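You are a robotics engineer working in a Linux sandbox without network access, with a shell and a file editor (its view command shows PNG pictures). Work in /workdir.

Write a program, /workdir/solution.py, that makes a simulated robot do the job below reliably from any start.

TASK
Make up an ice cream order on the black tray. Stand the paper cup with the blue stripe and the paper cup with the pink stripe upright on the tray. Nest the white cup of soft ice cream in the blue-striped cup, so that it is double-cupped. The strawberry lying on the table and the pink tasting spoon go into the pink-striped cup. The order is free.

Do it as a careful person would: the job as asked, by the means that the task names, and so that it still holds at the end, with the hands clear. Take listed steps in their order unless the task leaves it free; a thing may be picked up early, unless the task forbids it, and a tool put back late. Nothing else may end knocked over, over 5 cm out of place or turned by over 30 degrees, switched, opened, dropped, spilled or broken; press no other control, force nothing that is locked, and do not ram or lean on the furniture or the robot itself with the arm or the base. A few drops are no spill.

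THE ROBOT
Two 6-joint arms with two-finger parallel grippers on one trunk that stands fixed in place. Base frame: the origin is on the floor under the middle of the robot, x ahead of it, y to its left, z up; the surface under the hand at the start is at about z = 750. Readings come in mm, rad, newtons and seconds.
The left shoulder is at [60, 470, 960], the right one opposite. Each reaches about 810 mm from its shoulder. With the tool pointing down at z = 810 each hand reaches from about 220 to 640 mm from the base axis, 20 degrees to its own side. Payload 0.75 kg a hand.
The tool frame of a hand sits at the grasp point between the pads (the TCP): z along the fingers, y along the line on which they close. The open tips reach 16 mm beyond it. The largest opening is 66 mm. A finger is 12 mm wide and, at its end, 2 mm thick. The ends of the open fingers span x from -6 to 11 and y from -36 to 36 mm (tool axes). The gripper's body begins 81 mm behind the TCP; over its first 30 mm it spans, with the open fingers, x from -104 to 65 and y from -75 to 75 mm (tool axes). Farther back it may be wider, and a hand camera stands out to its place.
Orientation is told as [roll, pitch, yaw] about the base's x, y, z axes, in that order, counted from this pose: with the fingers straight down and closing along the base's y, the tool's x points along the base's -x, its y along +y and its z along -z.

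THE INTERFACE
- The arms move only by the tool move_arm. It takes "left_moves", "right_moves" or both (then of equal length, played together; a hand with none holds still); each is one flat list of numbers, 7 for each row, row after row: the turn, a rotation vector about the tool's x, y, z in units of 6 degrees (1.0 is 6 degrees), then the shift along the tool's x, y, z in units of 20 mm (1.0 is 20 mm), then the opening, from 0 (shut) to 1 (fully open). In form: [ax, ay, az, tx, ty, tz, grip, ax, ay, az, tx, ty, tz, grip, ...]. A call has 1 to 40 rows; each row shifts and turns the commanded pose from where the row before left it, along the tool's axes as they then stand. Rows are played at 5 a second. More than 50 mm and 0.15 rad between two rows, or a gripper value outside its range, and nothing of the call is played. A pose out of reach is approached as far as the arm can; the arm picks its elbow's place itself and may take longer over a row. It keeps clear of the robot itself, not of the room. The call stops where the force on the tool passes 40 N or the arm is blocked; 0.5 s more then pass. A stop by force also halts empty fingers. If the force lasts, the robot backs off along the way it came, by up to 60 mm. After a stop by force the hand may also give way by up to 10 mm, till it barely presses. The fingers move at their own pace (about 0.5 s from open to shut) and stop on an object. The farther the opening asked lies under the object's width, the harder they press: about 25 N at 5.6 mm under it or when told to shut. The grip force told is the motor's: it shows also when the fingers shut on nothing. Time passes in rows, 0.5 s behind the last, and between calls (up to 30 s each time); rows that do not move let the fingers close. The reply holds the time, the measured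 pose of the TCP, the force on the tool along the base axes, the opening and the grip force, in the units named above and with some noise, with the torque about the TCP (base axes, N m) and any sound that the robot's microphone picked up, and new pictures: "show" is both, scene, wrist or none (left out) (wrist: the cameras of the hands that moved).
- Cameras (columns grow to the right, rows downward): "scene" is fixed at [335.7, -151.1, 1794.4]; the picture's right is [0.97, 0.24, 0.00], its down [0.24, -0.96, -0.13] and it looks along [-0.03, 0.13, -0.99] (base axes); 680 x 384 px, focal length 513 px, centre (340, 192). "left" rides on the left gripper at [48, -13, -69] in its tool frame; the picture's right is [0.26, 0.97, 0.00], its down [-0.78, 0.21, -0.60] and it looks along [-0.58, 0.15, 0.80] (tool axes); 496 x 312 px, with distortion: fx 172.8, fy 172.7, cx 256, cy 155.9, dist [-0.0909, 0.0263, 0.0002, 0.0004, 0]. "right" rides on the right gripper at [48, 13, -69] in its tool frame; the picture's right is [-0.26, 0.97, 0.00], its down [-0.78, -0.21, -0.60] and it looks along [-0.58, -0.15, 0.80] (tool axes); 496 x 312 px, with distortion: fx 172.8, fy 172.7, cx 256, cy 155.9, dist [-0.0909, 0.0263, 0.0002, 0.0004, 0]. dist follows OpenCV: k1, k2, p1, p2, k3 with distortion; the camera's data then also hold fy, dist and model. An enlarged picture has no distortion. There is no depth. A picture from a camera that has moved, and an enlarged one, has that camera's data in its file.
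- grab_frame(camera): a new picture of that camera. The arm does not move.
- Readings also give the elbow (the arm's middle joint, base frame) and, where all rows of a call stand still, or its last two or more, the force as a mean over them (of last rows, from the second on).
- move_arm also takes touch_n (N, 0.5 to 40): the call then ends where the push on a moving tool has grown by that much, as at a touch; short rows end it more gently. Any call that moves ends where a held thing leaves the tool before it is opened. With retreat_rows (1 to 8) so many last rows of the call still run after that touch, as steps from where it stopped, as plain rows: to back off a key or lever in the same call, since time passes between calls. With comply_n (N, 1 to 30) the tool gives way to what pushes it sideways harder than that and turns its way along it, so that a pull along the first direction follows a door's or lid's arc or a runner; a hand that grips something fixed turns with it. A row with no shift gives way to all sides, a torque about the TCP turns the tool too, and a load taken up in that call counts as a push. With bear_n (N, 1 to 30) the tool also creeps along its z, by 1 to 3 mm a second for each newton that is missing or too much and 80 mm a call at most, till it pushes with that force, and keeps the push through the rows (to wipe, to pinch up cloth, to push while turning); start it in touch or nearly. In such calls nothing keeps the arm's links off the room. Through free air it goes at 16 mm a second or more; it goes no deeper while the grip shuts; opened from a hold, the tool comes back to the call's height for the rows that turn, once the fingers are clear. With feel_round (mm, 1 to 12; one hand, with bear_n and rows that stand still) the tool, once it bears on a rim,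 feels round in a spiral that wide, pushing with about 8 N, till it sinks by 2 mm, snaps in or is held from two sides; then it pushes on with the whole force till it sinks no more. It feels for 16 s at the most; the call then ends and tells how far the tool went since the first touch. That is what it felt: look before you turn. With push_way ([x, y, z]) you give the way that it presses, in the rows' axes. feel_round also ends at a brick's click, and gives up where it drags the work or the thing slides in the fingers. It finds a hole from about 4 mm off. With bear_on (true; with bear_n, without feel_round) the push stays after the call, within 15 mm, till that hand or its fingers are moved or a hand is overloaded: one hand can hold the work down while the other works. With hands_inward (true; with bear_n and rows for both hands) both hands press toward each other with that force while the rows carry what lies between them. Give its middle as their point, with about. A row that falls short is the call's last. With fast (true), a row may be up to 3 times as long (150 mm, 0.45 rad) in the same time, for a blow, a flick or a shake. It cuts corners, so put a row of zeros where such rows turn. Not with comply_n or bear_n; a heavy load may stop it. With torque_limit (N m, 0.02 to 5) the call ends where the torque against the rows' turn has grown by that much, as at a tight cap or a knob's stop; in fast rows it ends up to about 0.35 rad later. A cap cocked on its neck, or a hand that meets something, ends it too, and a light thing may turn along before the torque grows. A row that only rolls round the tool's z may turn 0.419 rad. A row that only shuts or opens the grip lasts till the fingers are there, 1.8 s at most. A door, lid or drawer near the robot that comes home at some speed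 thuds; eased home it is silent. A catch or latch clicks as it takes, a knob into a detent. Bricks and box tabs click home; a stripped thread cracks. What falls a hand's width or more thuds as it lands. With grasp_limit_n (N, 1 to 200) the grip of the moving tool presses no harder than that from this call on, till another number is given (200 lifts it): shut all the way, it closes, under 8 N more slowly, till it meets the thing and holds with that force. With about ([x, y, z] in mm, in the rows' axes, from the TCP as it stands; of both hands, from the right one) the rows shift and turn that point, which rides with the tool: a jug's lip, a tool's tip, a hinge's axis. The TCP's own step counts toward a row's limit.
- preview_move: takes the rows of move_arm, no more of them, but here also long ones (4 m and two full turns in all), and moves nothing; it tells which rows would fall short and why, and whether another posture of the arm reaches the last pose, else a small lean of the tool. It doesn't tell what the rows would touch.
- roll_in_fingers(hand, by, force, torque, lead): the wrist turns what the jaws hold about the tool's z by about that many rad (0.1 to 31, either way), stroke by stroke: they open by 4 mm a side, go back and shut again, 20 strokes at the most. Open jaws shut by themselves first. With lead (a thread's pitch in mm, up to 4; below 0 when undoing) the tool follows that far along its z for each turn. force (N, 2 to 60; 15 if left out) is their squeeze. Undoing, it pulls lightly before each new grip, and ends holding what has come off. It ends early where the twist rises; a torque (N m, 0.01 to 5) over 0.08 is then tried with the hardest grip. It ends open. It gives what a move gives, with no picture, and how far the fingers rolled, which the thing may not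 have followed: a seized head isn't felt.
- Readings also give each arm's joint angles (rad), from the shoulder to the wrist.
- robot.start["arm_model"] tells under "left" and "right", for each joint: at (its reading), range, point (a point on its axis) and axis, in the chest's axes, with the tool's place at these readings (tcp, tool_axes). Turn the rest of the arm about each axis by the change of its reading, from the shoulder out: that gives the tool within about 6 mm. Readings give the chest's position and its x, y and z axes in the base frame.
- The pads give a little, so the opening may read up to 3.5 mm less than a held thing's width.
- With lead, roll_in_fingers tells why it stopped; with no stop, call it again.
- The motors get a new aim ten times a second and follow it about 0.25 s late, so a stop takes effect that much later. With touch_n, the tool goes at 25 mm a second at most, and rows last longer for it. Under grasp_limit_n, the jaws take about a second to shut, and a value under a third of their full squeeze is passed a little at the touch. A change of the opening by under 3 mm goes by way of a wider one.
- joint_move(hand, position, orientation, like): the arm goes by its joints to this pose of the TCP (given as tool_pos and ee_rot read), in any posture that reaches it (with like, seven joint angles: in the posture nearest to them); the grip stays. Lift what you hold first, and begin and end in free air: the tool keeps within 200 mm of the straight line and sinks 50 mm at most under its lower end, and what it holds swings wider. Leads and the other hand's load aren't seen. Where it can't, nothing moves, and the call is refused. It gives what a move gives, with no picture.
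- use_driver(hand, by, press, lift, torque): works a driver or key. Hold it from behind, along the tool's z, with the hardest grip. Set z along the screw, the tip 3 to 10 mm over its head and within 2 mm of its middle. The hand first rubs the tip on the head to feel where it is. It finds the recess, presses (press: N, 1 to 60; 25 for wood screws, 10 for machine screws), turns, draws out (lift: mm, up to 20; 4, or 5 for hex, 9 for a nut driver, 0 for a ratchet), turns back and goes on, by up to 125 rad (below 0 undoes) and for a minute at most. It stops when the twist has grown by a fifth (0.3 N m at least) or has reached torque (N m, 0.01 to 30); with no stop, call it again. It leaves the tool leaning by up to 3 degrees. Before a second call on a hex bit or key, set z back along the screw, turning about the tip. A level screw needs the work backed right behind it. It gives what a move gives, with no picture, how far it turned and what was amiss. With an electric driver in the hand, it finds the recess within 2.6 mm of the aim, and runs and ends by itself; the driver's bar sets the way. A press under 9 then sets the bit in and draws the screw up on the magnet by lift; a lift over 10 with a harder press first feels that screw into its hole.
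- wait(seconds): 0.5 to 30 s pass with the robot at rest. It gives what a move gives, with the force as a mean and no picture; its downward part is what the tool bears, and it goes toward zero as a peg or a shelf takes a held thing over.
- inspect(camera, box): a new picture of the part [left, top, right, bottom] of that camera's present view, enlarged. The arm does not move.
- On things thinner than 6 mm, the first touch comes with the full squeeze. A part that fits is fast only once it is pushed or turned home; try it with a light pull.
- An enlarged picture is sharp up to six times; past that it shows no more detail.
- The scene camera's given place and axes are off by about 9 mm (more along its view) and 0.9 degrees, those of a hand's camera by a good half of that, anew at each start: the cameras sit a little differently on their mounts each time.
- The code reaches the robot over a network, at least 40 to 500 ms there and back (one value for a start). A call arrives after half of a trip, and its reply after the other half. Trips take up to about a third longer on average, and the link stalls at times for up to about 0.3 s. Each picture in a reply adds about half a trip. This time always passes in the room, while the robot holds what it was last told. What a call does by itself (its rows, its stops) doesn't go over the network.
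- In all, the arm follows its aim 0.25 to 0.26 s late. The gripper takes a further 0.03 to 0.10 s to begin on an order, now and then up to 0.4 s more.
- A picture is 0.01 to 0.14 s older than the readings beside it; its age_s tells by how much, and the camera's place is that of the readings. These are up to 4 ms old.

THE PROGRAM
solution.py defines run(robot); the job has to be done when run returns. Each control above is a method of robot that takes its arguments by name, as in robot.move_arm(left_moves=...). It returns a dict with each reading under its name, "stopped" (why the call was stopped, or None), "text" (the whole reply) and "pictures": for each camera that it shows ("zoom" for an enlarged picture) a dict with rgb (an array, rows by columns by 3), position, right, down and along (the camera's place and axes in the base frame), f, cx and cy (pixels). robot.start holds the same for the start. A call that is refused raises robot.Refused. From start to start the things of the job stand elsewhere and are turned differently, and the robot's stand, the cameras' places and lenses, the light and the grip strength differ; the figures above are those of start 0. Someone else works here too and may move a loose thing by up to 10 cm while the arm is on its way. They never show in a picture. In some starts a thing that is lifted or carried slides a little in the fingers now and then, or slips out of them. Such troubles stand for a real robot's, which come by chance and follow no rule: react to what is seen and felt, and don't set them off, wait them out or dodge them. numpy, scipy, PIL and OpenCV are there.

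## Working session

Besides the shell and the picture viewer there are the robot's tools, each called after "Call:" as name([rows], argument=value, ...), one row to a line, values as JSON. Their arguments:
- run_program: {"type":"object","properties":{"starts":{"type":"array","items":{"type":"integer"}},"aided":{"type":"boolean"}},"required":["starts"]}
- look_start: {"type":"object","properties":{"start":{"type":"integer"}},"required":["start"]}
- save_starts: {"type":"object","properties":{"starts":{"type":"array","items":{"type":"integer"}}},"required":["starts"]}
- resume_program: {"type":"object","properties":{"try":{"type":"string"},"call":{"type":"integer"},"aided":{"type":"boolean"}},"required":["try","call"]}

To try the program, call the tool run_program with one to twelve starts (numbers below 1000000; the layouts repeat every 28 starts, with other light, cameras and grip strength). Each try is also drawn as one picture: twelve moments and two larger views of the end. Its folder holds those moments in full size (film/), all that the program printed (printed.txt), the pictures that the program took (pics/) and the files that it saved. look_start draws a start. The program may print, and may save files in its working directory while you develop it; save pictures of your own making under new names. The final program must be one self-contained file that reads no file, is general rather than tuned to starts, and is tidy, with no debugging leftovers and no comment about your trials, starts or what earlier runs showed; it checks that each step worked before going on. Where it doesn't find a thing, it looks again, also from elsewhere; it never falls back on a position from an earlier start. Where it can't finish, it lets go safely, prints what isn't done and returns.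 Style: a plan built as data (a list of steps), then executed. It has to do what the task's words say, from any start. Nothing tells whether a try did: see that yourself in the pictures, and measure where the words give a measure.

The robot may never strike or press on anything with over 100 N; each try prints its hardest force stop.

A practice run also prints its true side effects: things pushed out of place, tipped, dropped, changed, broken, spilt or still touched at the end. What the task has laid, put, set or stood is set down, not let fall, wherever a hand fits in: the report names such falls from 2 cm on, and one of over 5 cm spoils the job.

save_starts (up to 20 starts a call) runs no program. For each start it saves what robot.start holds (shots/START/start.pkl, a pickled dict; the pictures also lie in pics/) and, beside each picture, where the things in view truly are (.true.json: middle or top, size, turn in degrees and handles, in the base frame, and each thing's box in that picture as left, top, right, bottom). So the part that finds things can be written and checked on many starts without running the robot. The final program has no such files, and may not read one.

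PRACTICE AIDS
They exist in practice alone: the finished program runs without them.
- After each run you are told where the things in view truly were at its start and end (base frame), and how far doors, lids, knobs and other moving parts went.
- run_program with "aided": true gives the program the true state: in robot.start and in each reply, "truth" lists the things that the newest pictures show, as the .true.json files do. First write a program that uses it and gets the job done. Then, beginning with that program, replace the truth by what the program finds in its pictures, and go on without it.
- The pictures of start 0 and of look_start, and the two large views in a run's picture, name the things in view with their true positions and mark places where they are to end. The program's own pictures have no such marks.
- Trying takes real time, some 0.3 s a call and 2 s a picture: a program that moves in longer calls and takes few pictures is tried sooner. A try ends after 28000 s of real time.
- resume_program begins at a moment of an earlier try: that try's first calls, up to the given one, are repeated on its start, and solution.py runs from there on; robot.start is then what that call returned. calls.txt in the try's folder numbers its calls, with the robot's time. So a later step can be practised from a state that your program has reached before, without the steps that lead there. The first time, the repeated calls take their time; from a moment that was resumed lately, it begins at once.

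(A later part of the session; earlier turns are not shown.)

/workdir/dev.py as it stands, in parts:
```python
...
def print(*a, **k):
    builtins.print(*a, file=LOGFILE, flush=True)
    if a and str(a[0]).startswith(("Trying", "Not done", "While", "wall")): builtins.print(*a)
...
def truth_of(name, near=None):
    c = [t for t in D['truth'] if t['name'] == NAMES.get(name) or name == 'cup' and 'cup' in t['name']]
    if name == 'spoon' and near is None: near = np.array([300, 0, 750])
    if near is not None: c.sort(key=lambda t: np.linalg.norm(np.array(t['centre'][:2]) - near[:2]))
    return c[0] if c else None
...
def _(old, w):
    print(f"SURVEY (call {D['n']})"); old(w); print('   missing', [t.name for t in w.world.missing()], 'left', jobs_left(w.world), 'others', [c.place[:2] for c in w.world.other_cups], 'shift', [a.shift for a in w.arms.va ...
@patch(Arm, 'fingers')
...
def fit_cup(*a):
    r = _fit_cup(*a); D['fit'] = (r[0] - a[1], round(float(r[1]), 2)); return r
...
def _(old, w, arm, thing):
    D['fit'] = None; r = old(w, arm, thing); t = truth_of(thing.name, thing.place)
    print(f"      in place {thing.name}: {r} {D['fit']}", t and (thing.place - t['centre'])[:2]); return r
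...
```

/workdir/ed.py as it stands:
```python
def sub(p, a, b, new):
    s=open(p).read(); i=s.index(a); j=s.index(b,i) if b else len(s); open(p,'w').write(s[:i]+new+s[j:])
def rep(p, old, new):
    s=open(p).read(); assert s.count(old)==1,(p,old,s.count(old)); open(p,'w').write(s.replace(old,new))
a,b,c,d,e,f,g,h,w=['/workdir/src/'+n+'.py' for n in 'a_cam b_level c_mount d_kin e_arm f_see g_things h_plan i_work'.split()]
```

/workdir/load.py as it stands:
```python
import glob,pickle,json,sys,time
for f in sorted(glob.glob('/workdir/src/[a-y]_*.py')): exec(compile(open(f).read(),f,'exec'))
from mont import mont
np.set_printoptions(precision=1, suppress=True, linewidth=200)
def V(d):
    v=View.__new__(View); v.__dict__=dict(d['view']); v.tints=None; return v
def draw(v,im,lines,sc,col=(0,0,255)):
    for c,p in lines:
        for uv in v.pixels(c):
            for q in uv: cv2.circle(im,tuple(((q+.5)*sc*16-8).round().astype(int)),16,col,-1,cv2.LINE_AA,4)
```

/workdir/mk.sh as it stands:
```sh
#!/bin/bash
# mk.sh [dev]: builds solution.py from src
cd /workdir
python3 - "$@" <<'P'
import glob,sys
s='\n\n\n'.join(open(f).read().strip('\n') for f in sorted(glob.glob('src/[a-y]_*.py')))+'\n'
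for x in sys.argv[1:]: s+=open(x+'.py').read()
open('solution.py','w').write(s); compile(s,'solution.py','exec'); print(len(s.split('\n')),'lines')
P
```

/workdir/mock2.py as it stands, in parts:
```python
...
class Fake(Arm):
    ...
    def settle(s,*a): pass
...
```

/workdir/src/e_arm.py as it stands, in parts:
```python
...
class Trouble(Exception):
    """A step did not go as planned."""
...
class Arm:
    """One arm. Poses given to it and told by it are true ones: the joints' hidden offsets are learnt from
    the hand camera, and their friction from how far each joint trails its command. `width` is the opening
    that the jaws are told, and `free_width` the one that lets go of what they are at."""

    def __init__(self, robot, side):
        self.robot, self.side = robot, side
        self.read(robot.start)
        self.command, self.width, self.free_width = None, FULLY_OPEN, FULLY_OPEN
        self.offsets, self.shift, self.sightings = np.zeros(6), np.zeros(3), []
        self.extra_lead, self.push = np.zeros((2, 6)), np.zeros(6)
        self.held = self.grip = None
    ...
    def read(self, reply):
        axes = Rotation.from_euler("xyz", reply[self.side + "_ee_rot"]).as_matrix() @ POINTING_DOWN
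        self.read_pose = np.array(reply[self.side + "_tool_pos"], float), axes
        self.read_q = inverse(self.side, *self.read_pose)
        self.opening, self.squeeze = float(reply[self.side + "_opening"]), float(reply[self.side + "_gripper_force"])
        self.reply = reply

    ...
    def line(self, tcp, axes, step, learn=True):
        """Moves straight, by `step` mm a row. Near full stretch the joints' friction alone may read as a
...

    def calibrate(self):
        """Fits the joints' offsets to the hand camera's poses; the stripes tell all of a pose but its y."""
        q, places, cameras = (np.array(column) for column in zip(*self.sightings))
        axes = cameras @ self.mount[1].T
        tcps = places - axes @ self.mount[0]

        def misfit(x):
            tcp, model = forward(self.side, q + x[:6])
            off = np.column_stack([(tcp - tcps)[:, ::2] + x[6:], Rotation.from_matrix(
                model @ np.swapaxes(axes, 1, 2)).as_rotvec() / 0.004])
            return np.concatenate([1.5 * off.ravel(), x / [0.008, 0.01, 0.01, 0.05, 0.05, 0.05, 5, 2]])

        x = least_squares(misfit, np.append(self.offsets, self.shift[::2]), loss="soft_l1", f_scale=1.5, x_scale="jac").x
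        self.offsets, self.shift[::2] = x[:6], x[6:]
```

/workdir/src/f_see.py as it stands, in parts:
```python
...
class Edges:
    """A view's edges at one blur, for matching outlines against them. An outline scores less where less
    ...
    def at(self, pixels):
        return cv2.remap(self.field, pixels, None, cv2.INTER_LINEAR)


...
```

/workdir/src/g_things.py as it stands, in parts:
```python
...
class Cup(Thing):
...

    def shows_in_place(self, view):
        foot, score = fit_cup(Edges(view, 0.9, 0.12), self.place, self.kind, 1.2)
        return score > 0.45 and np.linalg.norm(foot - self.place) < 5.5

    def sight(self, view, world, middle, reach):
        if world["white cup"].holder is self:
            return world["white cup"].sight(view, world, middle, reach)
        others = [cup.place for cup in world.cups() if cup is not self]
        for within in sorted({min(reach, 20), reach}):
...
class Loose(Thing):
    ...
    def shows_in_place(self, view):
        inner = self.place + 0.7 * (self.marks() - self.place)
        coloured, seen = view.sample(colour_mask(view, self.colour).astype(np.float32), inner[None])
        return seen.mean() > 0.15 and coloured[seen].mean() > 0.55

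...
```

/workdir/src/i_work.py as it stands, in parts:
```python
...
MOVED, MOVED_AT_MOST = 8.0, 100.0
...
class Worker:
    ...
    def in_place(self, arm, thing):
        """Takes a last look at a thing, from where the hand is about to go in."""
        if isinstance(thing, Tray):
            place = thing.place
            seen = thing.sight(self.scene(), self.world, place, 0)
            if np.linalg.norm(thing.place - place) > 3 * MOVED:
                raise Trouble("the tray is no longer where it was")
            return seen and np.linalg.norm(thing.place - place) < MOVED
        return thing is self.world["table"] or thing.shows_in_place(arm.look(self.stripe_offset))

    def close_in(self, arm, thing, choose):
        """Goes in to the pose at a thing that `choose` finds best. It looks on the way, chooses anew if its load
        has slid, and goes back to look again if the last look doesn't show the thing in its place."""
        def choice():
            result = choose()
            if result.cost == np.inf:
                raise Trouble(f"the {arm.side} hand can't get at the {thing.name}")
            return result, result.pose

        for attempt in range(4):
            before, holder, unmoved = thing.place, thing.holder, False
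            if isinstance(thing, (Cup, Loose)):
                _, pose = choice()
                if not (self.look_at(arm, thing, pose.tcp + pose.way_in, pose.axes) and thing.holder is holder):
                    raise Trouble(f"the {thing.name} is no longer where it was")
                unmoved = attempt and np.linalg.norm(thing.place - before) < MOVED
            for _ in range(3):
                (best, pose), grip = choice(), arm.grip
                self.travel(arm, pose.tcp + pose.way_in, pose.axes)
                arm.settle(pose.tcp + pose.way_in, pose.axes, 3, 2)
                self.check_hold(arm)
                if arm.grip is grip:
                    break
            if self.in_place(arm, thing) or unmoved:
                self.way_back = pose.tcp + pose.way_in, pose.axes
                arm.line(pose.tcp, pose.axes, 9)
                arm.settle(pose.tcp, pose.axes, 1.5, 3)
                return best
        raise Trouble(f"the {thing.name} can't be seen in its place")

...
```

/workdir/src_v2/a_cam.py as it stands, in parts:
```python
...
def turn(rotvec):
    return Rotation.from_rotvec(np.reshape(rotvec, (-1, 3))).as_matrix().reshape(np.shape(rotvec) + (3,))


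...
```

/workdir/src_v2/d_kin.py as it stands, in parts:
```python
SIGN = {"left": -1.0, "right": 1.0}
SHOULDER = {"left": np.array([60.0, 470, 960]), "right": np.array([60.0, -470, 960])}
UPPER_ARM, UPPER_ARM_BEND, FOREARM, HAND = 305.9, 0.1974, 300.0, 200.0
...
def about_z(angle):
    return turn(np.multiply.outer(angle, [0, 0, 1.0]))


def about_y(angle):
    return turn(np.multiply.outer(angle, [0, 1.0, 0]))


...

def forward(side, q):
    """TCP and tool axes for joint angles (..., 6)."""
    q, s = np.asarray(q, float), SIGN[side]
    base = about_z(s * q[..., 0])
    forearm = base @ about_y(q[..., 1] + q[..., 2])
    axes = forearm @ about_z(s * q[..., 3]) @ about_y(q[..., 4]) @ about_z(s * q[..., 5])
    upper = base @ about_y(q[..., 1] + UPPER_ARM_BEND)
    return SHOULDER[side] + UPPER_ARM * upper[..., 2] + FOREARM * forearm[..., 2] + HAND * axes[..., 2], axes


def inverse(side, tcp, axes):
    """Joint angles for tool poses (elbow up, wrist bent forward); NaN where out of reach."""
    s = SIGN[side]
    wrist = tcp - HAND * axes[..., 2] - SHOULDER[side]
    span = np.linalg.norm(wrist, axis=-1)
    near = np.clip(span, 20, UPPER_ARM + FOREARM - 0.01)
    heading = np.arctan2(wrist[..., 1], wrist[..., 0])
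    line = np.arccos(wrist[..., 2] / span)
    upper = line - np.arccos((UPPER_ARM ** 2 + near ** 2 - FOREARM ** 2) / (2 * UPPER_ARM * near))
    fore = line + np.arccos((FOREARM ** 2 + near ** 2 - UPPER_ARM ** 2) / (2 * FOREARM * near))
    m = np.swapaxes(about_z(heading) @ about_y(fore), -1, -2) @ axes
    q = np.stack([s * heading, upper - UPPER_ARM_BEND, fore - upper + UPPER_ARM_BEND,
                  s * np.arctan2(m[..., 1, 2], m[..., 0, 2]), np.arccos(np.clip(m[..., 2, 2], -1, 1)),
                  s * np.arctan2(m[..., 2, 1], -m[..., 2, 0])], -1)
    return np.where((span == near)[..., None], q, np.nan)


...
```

```bash
cd /workdir && grep -n "forward(\|inverse(\|\.shift" src/[e-i]*.py | cut -c1-170
```

```text
src/e_arm.py:21:        self.offsets, self.shift, self.sightings = np.zeros(6), np.zeros(3), []
src/e_arm.py:32:        self.read_q = inverse(self.side, *self.read_pose)
src/e_arm.py:42:        tcp, axes = forward(self.side, self.q)
src/e_arm.py:43:        return tcp + self.shift, axes
src/e_arm.py:46:        return inverse(self.side, tcp - self.shift, axes)
src/e_arm.py:71:        command = forward(self.side, q - self.offsets + push)
src/e_arm.py:121:        return forward(self.side, self.read_q + self.push)
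src/e_arm.py:131:            commands.append(forward(self.side, q - self.offsets + self.push))
src/e_arm.py:162:            held = inverse(self.side, *self.command) - self.read_q
src/e_arm.py:167:            self.play([forward(self.side, goal - self.offsets + self.push)])
src/e_arm.py:234:            tcp, model = forward(self.side, q + x[:6])
src/e_arm.py:239:        x = least_squares(misfit, np.append(self.offsets, self.shift[::2]), loss="soft_l1", f_scale=1.5, x_scale="jac").x
src/e_arm.py:240:        self.offsets, self.shift[::2] = x[:6], x[6:]
src/h_plan.py:8:    x, y, _ = arm.shift
src/h_plan.py:71:    spin = 1.3 * max(angle_between(arm.pose[1], forward(arm.side, goal)[1]), np.abs(goal - arm.q)[3:].max())
src/h_plan.py:78:    axes = forward(arm.side, arm.q + share * (goal - arm.q))[1]
src/h_plan.py:81:    wrist = tcp - arm.shift - HAND * axes[..., 2] - SHOULDER[arm.side]
src/i_work.py:84:                arm.shift[1] += np.median(misses)
```

```bash
cd /workdir && cp -r src src_v3 && python3 - <<'E'
from ed import *
rep(d,'''def forward(side, q):
    """TCP and tool axes for joint angles (..., 6)."""
    q, s = np.asarray(q, float), SIGN[side]
    base = about_z(s * q[..., 0])''','''def forward(side, q, lean=np.eye(3)):
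    """TCP and tool axes for joint angles (..., 6) of an arm whose foot is tilted by `lean`."""
    q, s = np.asarray(q, float), SIGN[side]
    base = lean @ about_z(s * q[..., 0])''')
rep(d,'def inverse(side, tcp, axes):','def inverse(side, tcp, axes, lean=np.eye(3)):')
rep(d,'    wrist = tcp - HAND * axes[..., 2] - SHOULDER[side]\n','    wrist = (tcp - HAND * axes[..., 2] - SHOULDER[side]) @ lean\n')
rep(d,'m = np.swapaxes(about_z(heading) @ about_y(fore), -1, -2) @ axes','m = np.swapaxes(lean @ about_z(heading) @ about_y(fore), -1, -2) @ axes')
rep(e,'''the joints' hidden offsets are learnt from
    the hand camera, and their friction from how far each joint trails its command. `width` is the opening
    that the jaws are told, and `free_width` the one that lets go of what they are at."""''','''the joints' hidden offsets and the shift
    and lean of its foot are learnt from the hand camera, and the friction from how far each joint trails its
    command. `width` is the opening that the jaws are told, and `free_width` the one that lets go of what they are at."""''')
rep(e,'self.offsets, self.shift, self.sightings = np.zeros(6), np.zeros(3), []','self.offsets, self.shift, self.lean, self.sightings = np.zeros(6), np.zeros(3), np.eye(3), []')
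rep(e,'tcp, axes = forward(self.side, self.q)\n','tcp, axes = forward(self.side, self.q, self.lean)\n')
rep(e,'return inverse(self.side, tcp - self.shift, axes)','return inverse(self.side, tcp - self.shift, axes, self.lean)')
sub(e,'    def calibrate',None,'''    def calibrate(self):
        """Fits offsets, shift and lean to the hand camera's poses; the stripes tell all of a pose but its y."""
        q, places, cameras = (np.array(column) for column in zip(*self.sightings))
        axes = cameras @ self.mount[1].T
        tcps = places - axes @ self.mount[0]

        def misfit(x):
            tcp, model = forward(self.side, q + x[:6], turn([*x[8:], 0]))
            off = np.column_stack([(tcp - tcps)[:, ::2] + x[6:8], Rotation.from_matrix(
                model @ np.swapaxes(axes, 1, 2)).as_rotvec() / 0.004])
            return np.concatenate([1.5 * off.ravel(), x / [0.008, 0.008, 0.008, 0.05, 0.05, 0.05, 5, 2, 0.007, 0.007]])

        start = np.concatenate([self.offsets, self.shift[::2], Rotation.from_matrix(self.lean).as_rotvec()[:2]])
        x = least_squares(misfit, start, loss="soft_l1", f_scale=1.5, x_scale="jac").x
        self.offsets, self.shift[::2], self.lean = x[:6], x[6:8], turn([*x[8:], 0])
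''')
rep(h,'forward(arm.side, goal)[1])','forward(arm.side, goal, arm.lean)[1])')
rep(h,'forward(arm.side, arm.q + share * (goal - arm.q))[1]','forward(arm.side, arm.q + share * (goal - arm.q), arm.lean)[1]')
rep(g,'''    def shows_in_place(self, view):
        foot, score = fit_cup(Edges(view, 0.9, 0.12), self.place, self.kind, 1.2)
        return score > 0.45 and np.linalg.norm(foot - self.place) < 5.5
''','''    def shows_in_place(self, view):
        """A close view of a part of the cup is enough, and it refines the place."""
        foot, score = fit_cup(Edges(view, 0.9, 0.12), self.place, self.kind, 1.5)
        shown = score > 0.5 and np.linalg.norm(foot - self.place) < 7.5
        if shown:
            self.place = np.append(foot[:2], self.place[2])
        return shown
''')
rep(w,'''            if np.linalg.norm(thing.place - place) > 3 * MOVED:
                raise Trouble("the tray is no longer where it was")
            return seen and np.linalg.norm(thing.place - place) < MOVED
''','''            if np.linalg.norm(thing.place - place) > 3 * MOVED:
                raise Trouble("the tray is no longer where it was")
            return seen and np.linalg.norm(thing.place - place) < 1.5 * MOVED
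''')
rep(w,'''            if self.in_place(arm, thing) or unmoved:
                self.way_back = pose.tcp + pose.way_in, pose.axes
                arm.line(pose.tcp, pose.axes, 9)
                arm.settle(pose.tcp, pose.axes, 1.5, 3)
                return best
''','''            aimed_at = thing.place
            if self.in_place(arm, thing) or unmoved:
                pose = pose._replace(tcp=pose.tcp + thing.place - aimed_at)
                self.way_back = pose.tcp + pose.way_in, pose.axes
                arm.settle(*self.way_back, 3, 2)
                arm.line(pose.tcp, pose.axes, 9)
                arm.settle(pose.tcp, pose.axes, 1.5, 3)
                return best._replace(pose=pose)
''')
s=open('dev.py').read()
s=s.replace('''D['fit'] = None; r = old(w, arm, thing); t = truth_of(thing.name, thing.place)''','''D['fit'] = None; r = old(w, arm, thing); t = truth_of(thing.name, thing.place)''')
s=s.replace("[a.shift for a in w.arms.values()])","[a.shift for a in w.arms.values()], 'lean', [np.degrees(Rotation.from_matrix(a.lean).as_rotvec()[:2]) for a in w.arms.values()])")
open('dev.py','w').write(s)
E
cat > t2.py <<'E'
from load import *
q=np.array([.5,.3,1.5,.4,1.,.2]); L=turn([.01,-.02,0]); print(inverse('left',*forward('left',q,L),L).round(4).tolist(), inverse('right',*forward('right',np.array([q,q]),L),L).round(4).tolist())
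E
python3 t2.py; python3 mock2.py 0 5 | cut -c1-150; ./mk.sh dev; cat mock.py | head -30
```

```text
[0.5, 0.3, 1.5, 0.4, 1.0, 0.2] [[0.5, 0.3, 1.5, 0.4, 1.0, 0.2], [0.5, 0.3, 1.5, 0.4, 1.0, 0.2]]
0 l spoon 0.8s 113 53 [42, 152, 152, 78] 545 spo d130 s8 m23 a0 v1.00 | pin d205 s16 m69 a72 v1.00 | spo d205 s16 m57 a67 v0.98
0 l straw 2.1s 88 43 [35, 137, 137, 92] 512 str d130 s32 m15 a0 v1.00 | pin d205 s16 m65 a0 v0.98 | str d205 s8 m46 a0 v1.00
0 r pink  0.6s 134 43 [35, 36, 28] 535 pin d205 s48 m76 a0 v1.00 | pin d205 s48 m73 a0 v1.00
0 r blue  1.4s 60 23 [35, 36, 28] 507 blu d165 s8 m38 a0 v0.98 | blu d165 s8 m36 a0 v0.98
0 r white 1.3s 93 49 [35, 52, 106, 82] 520 whi d205 s40 m95 a28 v1.00 | blu d165 s64 m96 a29 v1.00 | whi d255 s64 m120 a0 v1.00
5 l spoon 0.7s 96 47 [41, 157, 121, 78] 514 spo d166 s48 m36 a0 v1.00 | pin d205 s8 m55 a42 v1.00 | spo d165 s8 m35 a21 v0.96
5 l straw 3.1s 73 38 [35, 144, 143, 91] 538 str d130 s32 m38 a0 v1.00 | pin d205 s8 m55 a0 v1.00 | str d165 s8 m21 a0 v0.98
5 l pink  1.1s 80 47 [35, 36, 28] 545 pin d205 s8 m60 a14 v1.00 | pin d205 s16 m61 a0 v0.98
5 r blue  1.9s 112 29 [35, 36, 28] 532 blu d165 s8 m41 a0 v0.98 | blu d205 s16 m49 a0 v1.00
5 r white 1.4s 127 83 [35, 159, 159, 82] 536 whi d205 s40 m93 a28 v1.00 | blu d165 s64 m95 a29 v1.00 | blu d230 s64 m144 a0 v1.00 | blu d320 s56 m209 
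1834 lines
from load import *
NAMES={'blue striped paper cup':'blue cup','pink striped paper cup':'pink cup','small white ice cream cup':'white cup','strawberry':'strawberry','serving tray':'tray'}
def layout(i):
    T=[]
    for c in ('scene','left','right'):
        T+=json.load(open(f'shots/{i}/pics/000_{c}.true.json'))['things']
    return T
def true_world(T):
    w=World()
    for t in T:
        c=np.array(t['centre'],float); yaw=np.radians(t['yaw'])
        if t['name']=='serving tray': w['tray'].place=np.append(c[:2],TRAY_FLOOR); w['tray'].yaw=yaw+np.pi/2
    for t in T:
        c=np.array(t['centre'],float); yaw=np.radians(t['yaw']); n=NAMES.get(t['name'])
        if n in ('blue cup','pink cup','white cup'): w[n].stand_at(c,w)
        elif n=='strawberry': w[n].place,w[n].yaw,w[n].holder=np.append(c[:2],765),yaw,w['table']
        elif t['name']=='tasting spoon' and c[1]<300: w['spoon'].place,w['spoon'].yaw,w['spoon'].holder=np.append(c[:2],753),yaw,w['table']
    return w
class Rb:
    def __init__(s,i): s.start=pickle.load(open(f'shots/{i}/start.pkl','rb'))
if __name__=='__main__':
    for i in map(int,sys.argv[1:]) if sys.argv[1:] else range(28):
        w=true_world(layout(i)); r=Rb(i); arms={s:Arm(r,s) for s in SIGN}
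        t=time.time(); plan=build_plan(w,arms,jobs_left(w)); t=time.time()-t
        out=[]
        for st in plan:
            c=best_pick(w,arms[st.side],st); out.append(f"{st.side[0]}:{st.thing[:5]}>{st.target[:4]}{st.spot[:2].astype(int).tolist() if st.target in ('tray','table') else ''} {c.cost:.1f}"+(f" t{np.degrees(np.arccos(-c.grip.axes[2,2])):.0f}" if 'cup' in st.thing and c.grip else '')); w=cheapest(w,arms,[st])[2]
        print(i,f'{t:.1f}s',[m.name for m in w.missing()],jobs_left(w),' | '.join(out),flush=True)
```

Call:
run_program(starts=[168,173,183,184,186,187,188,189,190,191,192,193], aided=true)

```text
start 168: the program ran to its end; ended at 497 s after 242 calls; force stops 0; side effects: none; picture: runs/024_start168/film.png
truly, at the start (base frame, mm): blue striped paper cup middle [314.0, -99.0, 786.0], turned -132.0 degrees; serving tray middle [547.0, -141.0, 758.0], turned 96.0 degrees; small white ice cream cup middle [282.0, -239.0, 804.0], turned 174.0 degrees; pink striped paper cup middle [261.0, 171.0, 786.0], turned -129.0 degrees; strawberry middle [480.0, 166.0, 765.0], turned -82.0 degrees; tasting spoon middle [321.0, 49.0, 752.0], turned 100.0 degrees; marker pen middle [450.0, -320.0, 759.0], turned -85.0 degrees; data lead plug middle [528.0, -365.0, 753.0], turned -165.0 degrees
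truly, at the end (base frame, mm): blue striped paper cup middle [473.0, -124.0, 790.0], turned -75.0 degrees; serving tray middle [547.0, -141.0, 758.0], turned 96.0 degrees; small white ice cream cup middle [473.0, -124.0, 832.0], turned 117.0 degrees; pink striped paper cup middle [586.0, -168.0, 790.0], turned 168.0 degrees; strawberry middle [588.0, -168.0, 776.0], turned -151.0 degrees; tasting spoon middle [570.0, -158.0, 806.0], turned 23.0 degrees; paper cup middle [455.0, 540.0, 786.0], turned -40.0 degrees; sundae bowl middle [240.0, -670.0, 773.0], turned -90.0 degrees; paper cup middle [460.0, 640.0, 786.0], turned -90.0 degrees; marker pen middle [450.0, -320.0, 759.0], turned -85.0 degrees; green striped paper cup middle [565.0, 540.0, 786.0], turned 160.0 degrees; kitchen scale tare button middle [414.0, -745.0, 769.0], slid to -0.0 (shut 0.0, open 2.0); data lead plug middle [528.0, -365.0, 753.0], turned -165.0 degrees; data lead plug middle [556.0, -552.0, 753.0], turned -140.0 degrees; kitchen scale middle [500.0, -690.0, 759.0], turned -90.0 degrees; paper cup middle [570.0, 640.0, 786.0], turned 110.0 degrees
truly, parts that move: kitchen scale tare button slides from 0 (shut) to 2 (open) mm: -0 at the start, -0 to -0 on the way, -0 at the end
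Trying again: the spoon slipped from the left hand.
Trying again: the spoon didn't end up where it should.
wall 953 calls 242

start 173: the program ran to its end; ended at 350 s after 158 calls; force stops 0; side effects: none; picture: runs/024_start173/film.png
truly, at the start (base frame, mm): blue striped paper cup middle [290.0, -112.0, 786.0], turned -124.0 degrees; serving tray middle [497.0, -92.0, 758.0], turned -104.0 degrees; small white ice cream cup middle [351.0, -297.0, 804.0], turned -80.0 degrees; pink striped paper cup middle [420.0, 245.0, 786.0], turned 86.0 degrees; strawberry middle [509.0, 219.0, 765.0], turned -117.0 degrees; tasting spoon middle [321.0, 75.0, 752.0], turned -100.0 degrees; tasting spoon middle [571.0, 403.0, 752.0], turned -89.0 degrees; tasting spoon middle [607.0, 395.0, 752.0], turned -85.0 degrees; marker pen middle [450.0, -320.0, 759.0], turned -85.0 degrees; paper cup middle [455.0, 540.0, 786.0], turned -40.0 degrees
truly, at the end (base frame, mm): blue striped paper cup middle [524.0, -129.0, 790.0], turned 152.0 degrees; serving tray middle [497.0, -92.0, 758.0], turned -103.0 degrees; small white ice cream cup middle [524.0, -129.0, 833.0], turned 76.0 degrees; pink striped paper cup middle [432.0, -50.0, 790.0], turned -89.0 degrees; strawberry middle [428.0, -51.0, 773.0], turned 78.0 degrees; tasting spoon middle [441.0, -41.0, 803.0], turned -89.0 degrees; paper cup middle [455.0, 540.0, 786.0], turned -40.0 degrees; sundae bowl middle [240.0, -670.0, 773.0], turned -90.0 degrees; paper cup middle [460.0, 640.0, 786.0], turned -90.0 degrees; marker pen middle [450.0, -320.0, 759.0], turned -85.0 degrees; green striped paper cup middle [565.0, 540.0, 786.0], turned 160.0 degrees; kitchen scale tare button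 middle [414.0, -745.0, 769.0], slid to -0.0 (shut 0.0, open 2.0); data lead plug middle [556.0, -552.0, 753.0], turned -140.0 degrees; data lead plug middle [528.0, -365.0, 753.0], turned -165.0 degrees; kitchen scale middle [500.0, -690.0, 759.0], turned -90.0 degrees; paper cup middle [570.0, 640.0, 786.0], turned 110.0 degrees
truly, parts that move: kitchen scale tare button slides from 0 (shut) to 2 (open) mm: -0 at the start, -0 to -0 on the way, -0 at the end
wall 669 calls 158

start 183: the program ran to its end; ended at 480 s after 197 calls; force stops 0; side effects: none; picture: runs/024_start183/film.png
truly, at the start (base frame, mm): blue striped paper cup middle [290.0, -203.0, 786.0], turned 135.0 degrees; serving tray middle [615.0, -126.0, 758.0], turned 107.0 degrees; small white ice cream cup middle [440.0, -367.0, 804.0], turned -127.0 degrees; pink striped paper cup middle [497.0, 72.0, 786.0], turned 30.0 degrees; strawberry middle [676.0, 202.0, 765.0], turned 59.0 degrees; tasting spoon middle [302.0, 119.0, 752.0], turned -158.0 degrees
truly, at the end (base frame, mm): serving tray middle [616.0, -126.0, 758.0], turned 107.0 degrees; small white ice cream cup middle [544.0, -125.0, 834.0], turned -40.0 degrees; pink striped paper cup middle [660.0, -142.0, 790.0], turned -8.0 degrees; strawberry middle [660.0, -140.0, 773.0], turned -63.0 degrees; tasting spoon middle [677.0, -136.0, 808.0], turned -107.0 degrees; sundae bowl middle [340.0, -670.0, 773.0], turned -90.0 degrees; paper cup middle [555.0, 540.0, 786.0], turned -40.0 degrees; paper cup middle [560.0, 640.0, 786.0], turned -90.0 degrees; sundae bowl middle [340.0, -805.0, 773.0], turned -90.0 degrees; kitchen scale tare button middle [514.0, -745.0, 769.0], slid to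 -0.0 (shut 0.0, open 2.0); marker pen middle [550.0, -320.0, 759.0], turned -85.0 degrees
truly, parts that move: kitchen scale tare button slides from 0 (shut) to 2 (open) mm: -0 at the start, -0 to -0 on the way, -0 at the end
Trying again: the pink cup slipped from the right hand.
wall 878 calls 197

start 184: the program ran to its end; ended at 367 s after 170 calls; force stops 0; side effects: none; picture: runs/024_start184/film.png
truly, at the start (base frame, mm): blue striped paper cup middle [238.0, -40.0, 786.0], turned -2.0 degrees; serving tray middle [498.0, 0.0, 758.0], turned -84.0 degrees; small white ice cream cup middle [327.0, -262.0, 804.0], turned 100.0 degrees; pink striped paper cup middle [384.0, 194.0, 786.0], turned -103.0 degrees; strawberry middle [677.0, 219.0, 765.0], turned -159.0 degrees; tasting spoon middle [246.0, 86.0, 752.0], turned -174.0 degrees; marker pen middle [500.0, -270.0, 759.0], turned -85.0 degrees; data lead plug middle [578.0, -315.0, 753.0], turned -165.0 degrees
truly, at the end (base frame, mm): blue striped paper cup middle [425.0, -35.0, 790.0], turned -64.0 degrees; serving tray middle [498.0, 0.0, 758.0], turned -84.0 degrees; small white ice cream cup middle [425.0, -35.0, 834.0], turned 178.0 degrees; pink striped paper cup middle [530.0, 34.0, 790.0], turned 125.0 degrees; strawberry middle [527.0, 34.0, 779.0], turned 92.0 degrees; tasting spoon middle [529.0, 9.0, 810.0], turned 132.0 degrees; sundae bowl middle [290.0, -620.0, 773.0], turned -90.0 degrees; paper cup middle [505.0, 590.0, 786.0], turned -40.0 degrees; sundae bowl middle [290.0, -755.0, 773.0], turned -90.0 degrees; kitchen scale tare button middle [464.0, -695.0, 769.0], slid to -0.0 (shut 0.0, open 2.0); paper cup middle [510.0, 690.0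, 786.0], turned -90.0 degrees; kitchen scale middle [550.0, -640.0, 759.0], turned -90.0 degrees; marker pen middle [500.0, -270.0, 759.0], turned -85.0 degrees; green striped paper cup middle [615.0, 590.0, 786.0], turned 160.0 degrees; data lead plug middle [606.0, -502.0, 753.0], turned -140.0 degrees; dial middle [480.0, -820.0, 798.0], turned to 0.0 degrees (shut 0.0, open 355.0)
truly, parts that move: kitchen scale tare button slides from 0 (shut) to 2 (open) mm: -0 at the start, -0 to -0 on the way, -0 at the end; dial turns from 0 (shut) to 355 (open) degrees: 0 at the start, 0 to 0 on the way, 0 at the end
wall 694 calls 170

start 186: the program ran to its end; ended at 521 s after 215 calls; force stops 0; side effects: none; picture: runs/024_start186/film.png
truly, at the start (base frame, mm): blue striped paper cup middle [262.0, -158.0, 786.0], turned 128.0 degrees; serving tray middle [542.0, -90.0, 758.0], turned 111.0 degrees; small white ice cream cup middle [269.0, -284.0, 804.0], turned -53.0 degrees; pink striped paper cup middle [456.0, 175.0, 786.0], turned -103.0 degrees; strawberry middle [596.0, 146.0, 765.0], turned 152.0 degrees; tasting spoon middle [302.0, -45.0, 752.0], turned -19.0 degrees; marker pen middle [450.0, -320.0, 759.0], turned -85.0 degrees; data lead plug middle [528.0, -365.0, 753.0], turned -165.0 degrees
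truly, at the end (base frame, mm): blue striped paper cup middle [461.0, -92.0, 790.0], turned -55.0 degrees; serving tray middle [542.0, -90.0, 758.0], turned 111.0 degrees; small white ice cream cup middle [461.0, -92.0, 833.0], turned 3.0 degrees; pink striped paper cup middle [594.0, -102.0, 790.0], turned -141.0 degrees; strawberry middle [593.0, -104.0, 773.0], turned 94.0 degrees; tasting spoon middle [577.0, -100.0, 815.0], turned 16.0 degrees; paper cup middle [455.0, 540.0, 786.0], turned -40.0 degrees; sundae bowl middle [240.0, -670.0, 773.0], turned -90.0 degrees; paper cup middle [460.0, 640.0, 786.0], turned -90.0 degrees; marker pen middle [450.0, -320.0, 759.0], turned -85.0 degrees; green striped paper cup middle [565.0, 540.0, 786.0], turned 160.0 degrees; kitchen scale tare button middle [414.0, -745.0, 769.0], slid to -0.0 (shut 0.0, open 2.0); data lead plug middle [528.0, -365.0, 753.0], turned -165.0 degrees; data lead plug middle [556.0, -552.0, 753.0], turned -140.0 degrees; kitchen scale middle [500.0, -690.0, 759.0], turned -90.0 degrees; paper cup middle [570.0, 640.0, 786.0], turned 110.0 degrees
truly, parts that move: kitchen scale tare button slides from 0 (shut) to 2 (open) mm: -0 at the start, -0 to -0 on the way, -0 at the end
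Trying again: the pink cup isn't in the left hand.
wall 906 calls 215

start 187: the program ran to its end; ended at 344 s after 178 calls; force stops 0; side effects: none; picture: runs/024_start187/film.png
truly, at the start (base frame, mm): blue striped paper cup middle [271.0, -243.0, 786.0], turned -57.0 degrees; serving tray middle [516.0, -155.0, 758.0], turned -180.0 degrees; small white ice cream cup middle [328.0, -355.0, 804.0], turned 173.0 degrees; pink striped paper cup middle [441.0, 95.0, 786.0], turned -112.0 degrees; strawberry middle [653.0, -137.0, 765.0], turned -127.0 degrees; tasting spoon middle [294.0, -45.0, 752.0], turned 71.0 degrees
truly, at the end (base frame, mm): blue striped paper cup middle [512.0, -243.0, 790.0], turned -6.0 degrees; serving tray middle [516.0, -155.0, 758.0], turned -180.0 degrees; small white ice cream cup middle [512.0, -243.0, 833.0], turned 116.0 degrees; pink striped paper cup middle [512.0, -89.0, 790.0], turned -107.0 degrees; strawberry middle [510.0, -84.0, 773.0], turned -122.0 degrees; tasting spoon middle [536.0, -91.0, 810.0], turned 173.0 degrees; paper cup middle [510.0, 490.0, 786.0], turned -90.0 degrees; marker pen middle [500.0, -470.0, 759.0], turned -85.0 degrees; paper cup middle [505.0, 390.0, 786.0], turned -40.0 degrees; data lead plug middle [578.0, -515.0, 753.0], turned -165.0 degrees; green striped paper cup middle [615.0, 390.0, 786.0], turned 160.0 degrees; sundae bowl middle [290.0, -820.0, 773.0], turned -90.0 degrees
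wall 661 calls 178

start 188: the program ran to its end; ended at 361 s after 153 calls; force stops 0; side effects: none; picture: runs/024_start188/film.png
truly, at the start (base frame, mm): blue striped paper cup middle [240.0, -22.0, 786.0], turned 58.0 degrees; serving tray middle [588.0, -58.0, 758.0], turned -61.0 degrees; small white ice cream cup middle [290.0, -248.0, 804.0], turned -37.0 degrees; pink striped paper cup middle [378.0, 73.0, 786.0], turned -1.0 degrees; strawberry middle [579.0, 207.0, 765.0], turned -76.0 degrees; tasting spoon middle [259.0, 127.0, 752.0], turned -55.0 degrees; marker pen middle [500.0, -270.0, 759.0], turned -85.0 degrees
truly, at the end (base frame, mm): blue striped paper cup middle [507.0, -73.0, 790.0], turned -35.0 degrees; serving tray middle [589.0, -58.0, 758.0], turned -61.0 degrees; small white ice cream cup middle [507.0, -73.0, 833.0], turned 59.0 degrees; pink striped paper cup middle [624.0, -63.0, 790.0], turned -62.0 degrees; strawberry middle [628.0, -63.0, 776.0], turned -19.0 degrees; tasting spoon middle [630.0, -67.0, 804.0], turned 138.0 degrees; sundae bowl middle [290.0, -620.0, 773.0], turned -90.0 degrees; paper cup middle [505.0, 590.0, 786.0], turned -40.0 degrees; sundae bowl middle [290.0, -755.0, 773.0], turned -90.0 degrees; kitchen scale tare button middle [464.0, -695.0, 769.0], slid to -0.0 (shut 0.0, open 2.0); paper cup middle [510.0, 690.0, 786.0], turned -90.0 degrees; kitchen scale middle [550.0, -640.0, 759.0], turned -90.0 degrees; marker pen middle [500.0, -270.0, 759.0], turned -85.0 degrees; green striped paper cup middle [615.0, 590.0, 786.0], turned 160.0 degrees; data lead plug middle [606.0, -502.0, 753.0], turned -140.0 degrees; tasting spoon middle [621.0, 453.0, 752.0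], turned -89.0 degrees
truly, parts that move: kitchen scale tare button slides from 0 (shut) to 2 (open) mm: -0 at the start, -0 to -0 on the way, -0 at the end; dial turns from 0 (shut) to 355 (open) degrees: 0 at the start, 0 to 0 on the way, 0 at the end
wall 706 calls 153

start 189: the program ran to its end; ended at 397 s after 161 calls; force stops 0; side effects: none; picture: runs/024_start189/film.png
truly, at the start (base frame, mm): blue striped paper cup middle [267.0, -168.0, 786.0], turned -24.0 degrees; serving tray middle [473.0, 42.0, 758.0], turned -1.0 degrees; small white ice cream cup middle [304.0, -275.0, 804.0], turned 123.0 degrees; pink striped paper cup middle [328.0, 184.0, 786.0], turned -155.0 degrees; strawberry middle [582.0, 252.0, 765.0], turned 56.0 degrees; tasting spoon middle [349.0, -69.0, 752.0], turned 92.0 degrees; marker pen middle [500.0, -270.0, 759.0], turned -85.0 degrees; data lead plug middle [578.0, -315.0, 753.0], turned -165.0 degrees
truly, at the end (base frame, mm): blue striped paper cup middle [474.0, -38.0, 790.0], turned -161.0 degrees; serving tray middle [473.0, 42.0, 758.0], turned -1.0 degrees; small white ice cream cup middle [474.0, -38.0, 833.0], turned -161.0 degrees; pink striped paper cup middle [472.0, 112.0, 790.0], turned -30.0 degrees; strawberry middle [475.0, 114.0, 778.0], turned -146.0 degrees; tasting spoon middle [450.0, 121.0, 810.0], turned -69.0 degrees; sundae bowl middle [290.0, -620.0, 773.0], turned -90.0 degrees; sundae bowl middle [290.0, -755.0, 773.0], turned -90.0 degrees; kitchen scale tare button middle [464.0, -695.0, 769.0], slid to -0.0 (shut 0.0, open 2.0); kitchen scale middle [550.0, -640.0, 759.0], turned -90.0 degrees; marker pen middle [500.0, -270.0, 759.0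], turned -85.0 degrees; green striped paper cup middle [615.0, 590.0, 786.0], turned 160.0 degrees; data lead plug middle [606.0, -502.0, 753.0], turned -140.0 degrees; tasting spoon middle [621.0, 453.0, 752.0], turned -89.0 degrees; dial middle [480.0, -820.0, 798.0], turned to 0.0 degrees (shut 0.0, open 355.0)
truly, parts that move: kitchen scale tare button slides from 0 (shut) to 2 (open) mm: -0 at the start, -0 to -0 on the way, -0 at the end; dial turns from 0 (shut) to 355 (open) degrees: 0 at the start, 0 to 0 on the way, 0 at the end
wall 746 calls 161

start 190: the program ran to its end; ended at 360 s after 162 calls; force stops 0; side effects: none; picture: runs/024_start190/film.png
truly, at the start (base frame, mm): blue striped paper cup middle [418.0, 136.0, 786.0], turned -98.0 degrees; serving tray middle [613.0, 86.0, 758.0], turned -96.0 degrees; small white ice cream cup middle [419.0, -88.0, 804.0], turned 8.0 degrees; pink striped paper cup middle [402.0, 335.0, 786.0], turned 43.0 degrees; strawberry middle [685.0, 242.0, 765.0], turned 110.0 degrees; tasting spoon middle [271.0, 47.0, 752.0], turned 92.0 degrees; marker pen middle [500.0, -170.0, 759.0], turned -85.0 degrees; tasting spoon middle [621.0, 553.0, 752.0], turned -89.0 degrees; paper cup middle [505.0, 690.0, 786.0], turned -40.0 degrees; tasting spoon middle [657.0, 545.0, 752.0], turned -85.0 degrees; data lead plug middle [578.0, -215.0, 753.0], turned -165.0 degrees
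truly, at the end (base frame, mm): blue striped paper cup middle [544.0, 100.0, 790.0], turned -111.0 degrees; serving tray middle [613.0, 86.0, 758.0], turned -96.0 degrees; small white ice cream cup middle [544.0, 100.0, 833.0], turned 34.0 degrees; pink striped paper cup middle [644.0, 114.0, 790.0], turned 152.0 degrees; strawberry middle [649.0, 113.0, 777.0], turned 142.0 degrees; tasting spoon middle [668.0, 120.0, 810.0], turned -123.0 degrees; sundae bowl middle [290.0, -520.0, 773.0], turned -90.0 degrees; sundae bowl middle [290.0, -655.0, 773.0], turned -90.0 degrees; kitchen scale tare button middle [464.0, -595.0, 769.0], slid to -0.0 (shut 0.0, open 2.0); dial middle [480.0, -720.0, 798.0], turned to 0.0 degrees (shut 0.0, open 355.0); kitchen scale middle [550.0, -540.0, 759.0], turned -90.0 degrees; paper cup middle [505.0, 690.0, 786.0], turned -40.0 degrees; kitchen timer middle [480.0, -720.0, 767.0], turned -90.0 degrees; measuring jug middle [320.0, -860.0, 822.0], turned -70.0 degrees; data lead plug middle [606.0, -402.0, 753.0], turned -140.0 degrees; tasting spoon middle [621.0, 553.0, 752.0], turned -89.0 degrees
truly, parts that move: kitchen scale tare button slides from 0 (shut) to 2 (open) mm: -0 at the start, -0 to -0 on the way, -0 at the end; dial turns from 0 (shut) to 355 (open) degrees: 0 at the start, 0 to 0 on the way, 0 at the end
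Trying again: the white cup didn't end up where it should.
wall 714 calls 162

start 191: the program ran to its end; ended at 345 s after 151 calls; force stops 0; side effects: none; picture: runs/024_start191/film.png
truly, at the start (base frame, mm): blue striped paper cup middle [326.0, 74.0, 786.0], turned -160.0 degrees; serving tray middle [650.0, 130.0, 758.0], turned 172.0 degrees; small white ice cream cup middle [352.0, -144.0, 804.0], turned 15.0 degrees; pink striped paper cup middle [478.0, 300.0, 786.0], turned 35.0 degrees; strawberry middle [617.0, 401.0, 765.0], turned 122.0 degrees; tasting spoon middle [261.0, 256.0, 752.0], turned 82.0 degrees; marker pen middle [550.0, -120.0, 759.0], turned -85.0 degrees
truly, at the end (base frame, mm): blue striped paper cup middle [655.0, 204.0, 790.0], turned 119.0 degrees; serving tray middle [650.0, 130.0, 758.0], turned 172.0 degrees; small white ice cream cup middle [655.0, 204.0, 833.0], turned 63.0 degrees; pink striped paper cup middle [618.0, 101.0, 790.0], turned -33.0 degrees; strawberry middle [620.0, 95.0, 774.0], turned 41.0 degrees; tasting spoon middle [624.0, 111.0, 803.0], turned -161.0 degrees; sundae bowl middle [340.0, -470.0, 773.0], turned -90.0 degrees; sundae bowl middle [340.0, -605.0, 773.0], turned -90.0 degrees; kitchen scale tare button middle [514.0, -545.0, 769.0], slid to -0.0 (shut 0.0, open 2.0); dial middle [530.0, -670.0, 798.0], turned to 0.0 degrees (shut 0.0, open 355.0); measuring jug middle [370.0, -810.0, 822.0], turned -70.0 degrees; kitchen timer middle [530.0, -670.0, 767.0], turned -90.0 degrees; kitchen scale middle [600.0, -490.0, 759.0], turned -90.0 degrees; paper cup middle [555.0, 740.0, 786.0], turned -40.0 degrees
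truly, parts that move: kitchen scale tare button slides from 0 (shut) to 2 (open) mm: -0 at the start, -0 to -0 on the way, -0 at the end; dial turns from 0 (shut) to 355 (open) degrees: 0 at the start, 0 to 0 on the way, 0 at the end
wall 692 calls 151

start 192: the program ran to its end; ended at 379 s after 165 calls; force stops 0; side effects: none; picture: runs/024_start192/film.png
truly, at the start (base frame, mm): blue striped paper cup middle [223.0, -211.0, 786.0], turned -67.0 degrees; serving tray middle [440.0, -80.0, 758.0], turned 0.0 degrees; small white ice cream cup middle [234.0, -329.0, 804.0], turned 9.0 degrees; pink striped paper cup middle [367.0, 259.0, 786.0], turned 38.0 degrees; strawberry middle [504.0, 203.0, 765.0], turned -131.0 degrees; tasting spoon middle [207.0, 0.0, 752.0], turned 107.0 degrees; marker pen middle [450.0, -320.0, 759.0], turned -85.0 degrees; data lead plug middle [528.0, -365.0, 753.0], turned -165.0 degrees
truly, at the end (base frame, mm): blue striped paper cup middle [439.0, -150.0, 790.0], turned -96.0 degrees; serving tray middle [440.0, -80.0, 758.0], turned 0.0 degrees; small white ice cream cup middle [439.0, -150.0, 834.0], turned -54.0 degrees; pink striped paper cup middle [412.0, -12.0, 790.0], turned 169.0 degrees; strawberry middle [407.0, -18.0, 771.0], turned 111.0 degrees; tasting spoon middle [429.0, 1.0, 808.0], turned -98.0 degrees; paper cup middle [455.0, 540.0, 786.0], turned -40.0 degrees; sundae bowl middle [240.0, -670.0, 773.0], turned -90.0 degrees; paper cup middle [460.0, 640.0, 786.0], turned -90.0 degrees; marker pen middle [450.0, -320.0, 759.0], turned -85.0 degrees; green striped paper cup middle [565.0, 540.0, 786.0], turned 160.0 degrees; data lead plug middle [528.0,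 -365.0, 753.0], turned -165.0 degrees; kitchen scale tare button middle [414.0, -745.0, 769.0], slid to -0.0 (shut 0.0, open 2.0); data lead plug middle [556.0, -552.0, 753.0], turned -140.0 degrees; paper cup middle [570.0, 640.0, 786.0], turned 110.0 degrees; kitchen scale middle [500.0, -690.0, 759.0], turned -90.0 degrees
truly, parts that move: kitchen scale tare button slides from 0 (shut) to 2 (open) mm: -0 at the start, -0 to -0 on the way, -0 at the end
wall 663 calls 165

start 193: the program ran to its end; ended at 388 s after 176 calls; force stops 0; side effects: none; picture: runs/024_start193/film.png
truly, at the start (base frame, mm): blue striped paper cup middle [283.0, -72.0, 786.0], turned -22.0 degrees; serving tray middle [557.0, -33.0, 758.0], turned -6.0 degrees; small white ice cream cup middle [338.0, -249.0, 804.0], turned 135.0 degrees; pink striped paper cup middle [471.0, 292.0, 786.0], turned 167.0 degrees; strawberry middle [588.0, 160.0, 765.0], turned 66.0 degrees; tasting spoon middle [342.0, 215.0, 752.0], turned -76.0 degrees; marker pen middle [500.0, -270.0, 759.0], turned -85.0 degrees; tasting spoon middle [621.0, 453.0, 752.0], turned -89.0 degrees; data lead plug middle [578.0, -315.0, 753.0], turned -165.0 degrees; tasting spoon middle [657.0, 445.0, 752.0], turned -85.0 degrees; paper cup middle [505.0, 590.0, 786.0], turned -40.0 degrees
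truly, at the end (base frame, mm): blue striped paper cup middle [555.0, -110.0, 790.0], turned -132.0 degrees; serving tray middle [558.0, -34.0, 758.0], turned -6.0 degrees; small white ice cream cup middle [555.0, -110.0, 833.0], turned -155.0 degrees; pink striped paper cup middle [531.0, 58.0, 790.0], turned 24.0 degrees; strawberry middle [526.0, 61.0, 773.0], turned -82.0 degrees; tasting spoon middle [514.0, 48.0, 807.0], turned -25.0 degrees; sundae bowl middle [290.0, -620.0, 773.0], turned -90.0 degrees; paper cup middle [505.0, 590.0, 786.0], turned -40.0 degrees; kitchen scale tare button middle [464.0, -695.0, 769.0], slid to -0.0 (shut 0.0, open 2.0); sundae bowl middle [290.0, -755.0, 773.0], turned -90.0 degrees; kitchen scale middle [550.0, -640.0, 759.0], turned -90.0 degrees; green striped paper cup middle [615.0, 590.0, 786.0], turned 160.0 degrees; marker pen middle [500.0, -270.0, 759.0], turned -85.0 degrees; data lead plug middle [606.0, -502.0, 753.0], turned -140.0 degrees; tasting spoon middle [621.0, 453.0, 752.0], turned -89.0 degrees; dial middle [480.0, -820.0, 798.0], turned to 0.0 degrees (shut 0.0, open 355.0)
truly, parts that move: kitchen scale tare button slides from 0 (shut) to 2 (open) mm: -0 at the start, -0 to -0 on the way, -0 at the end; dial turns from 0 (shut) to 355 (open) degrees: 0 at the start, 0 to 0 on the way, 0 at the end
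wall 694 calls 176
```

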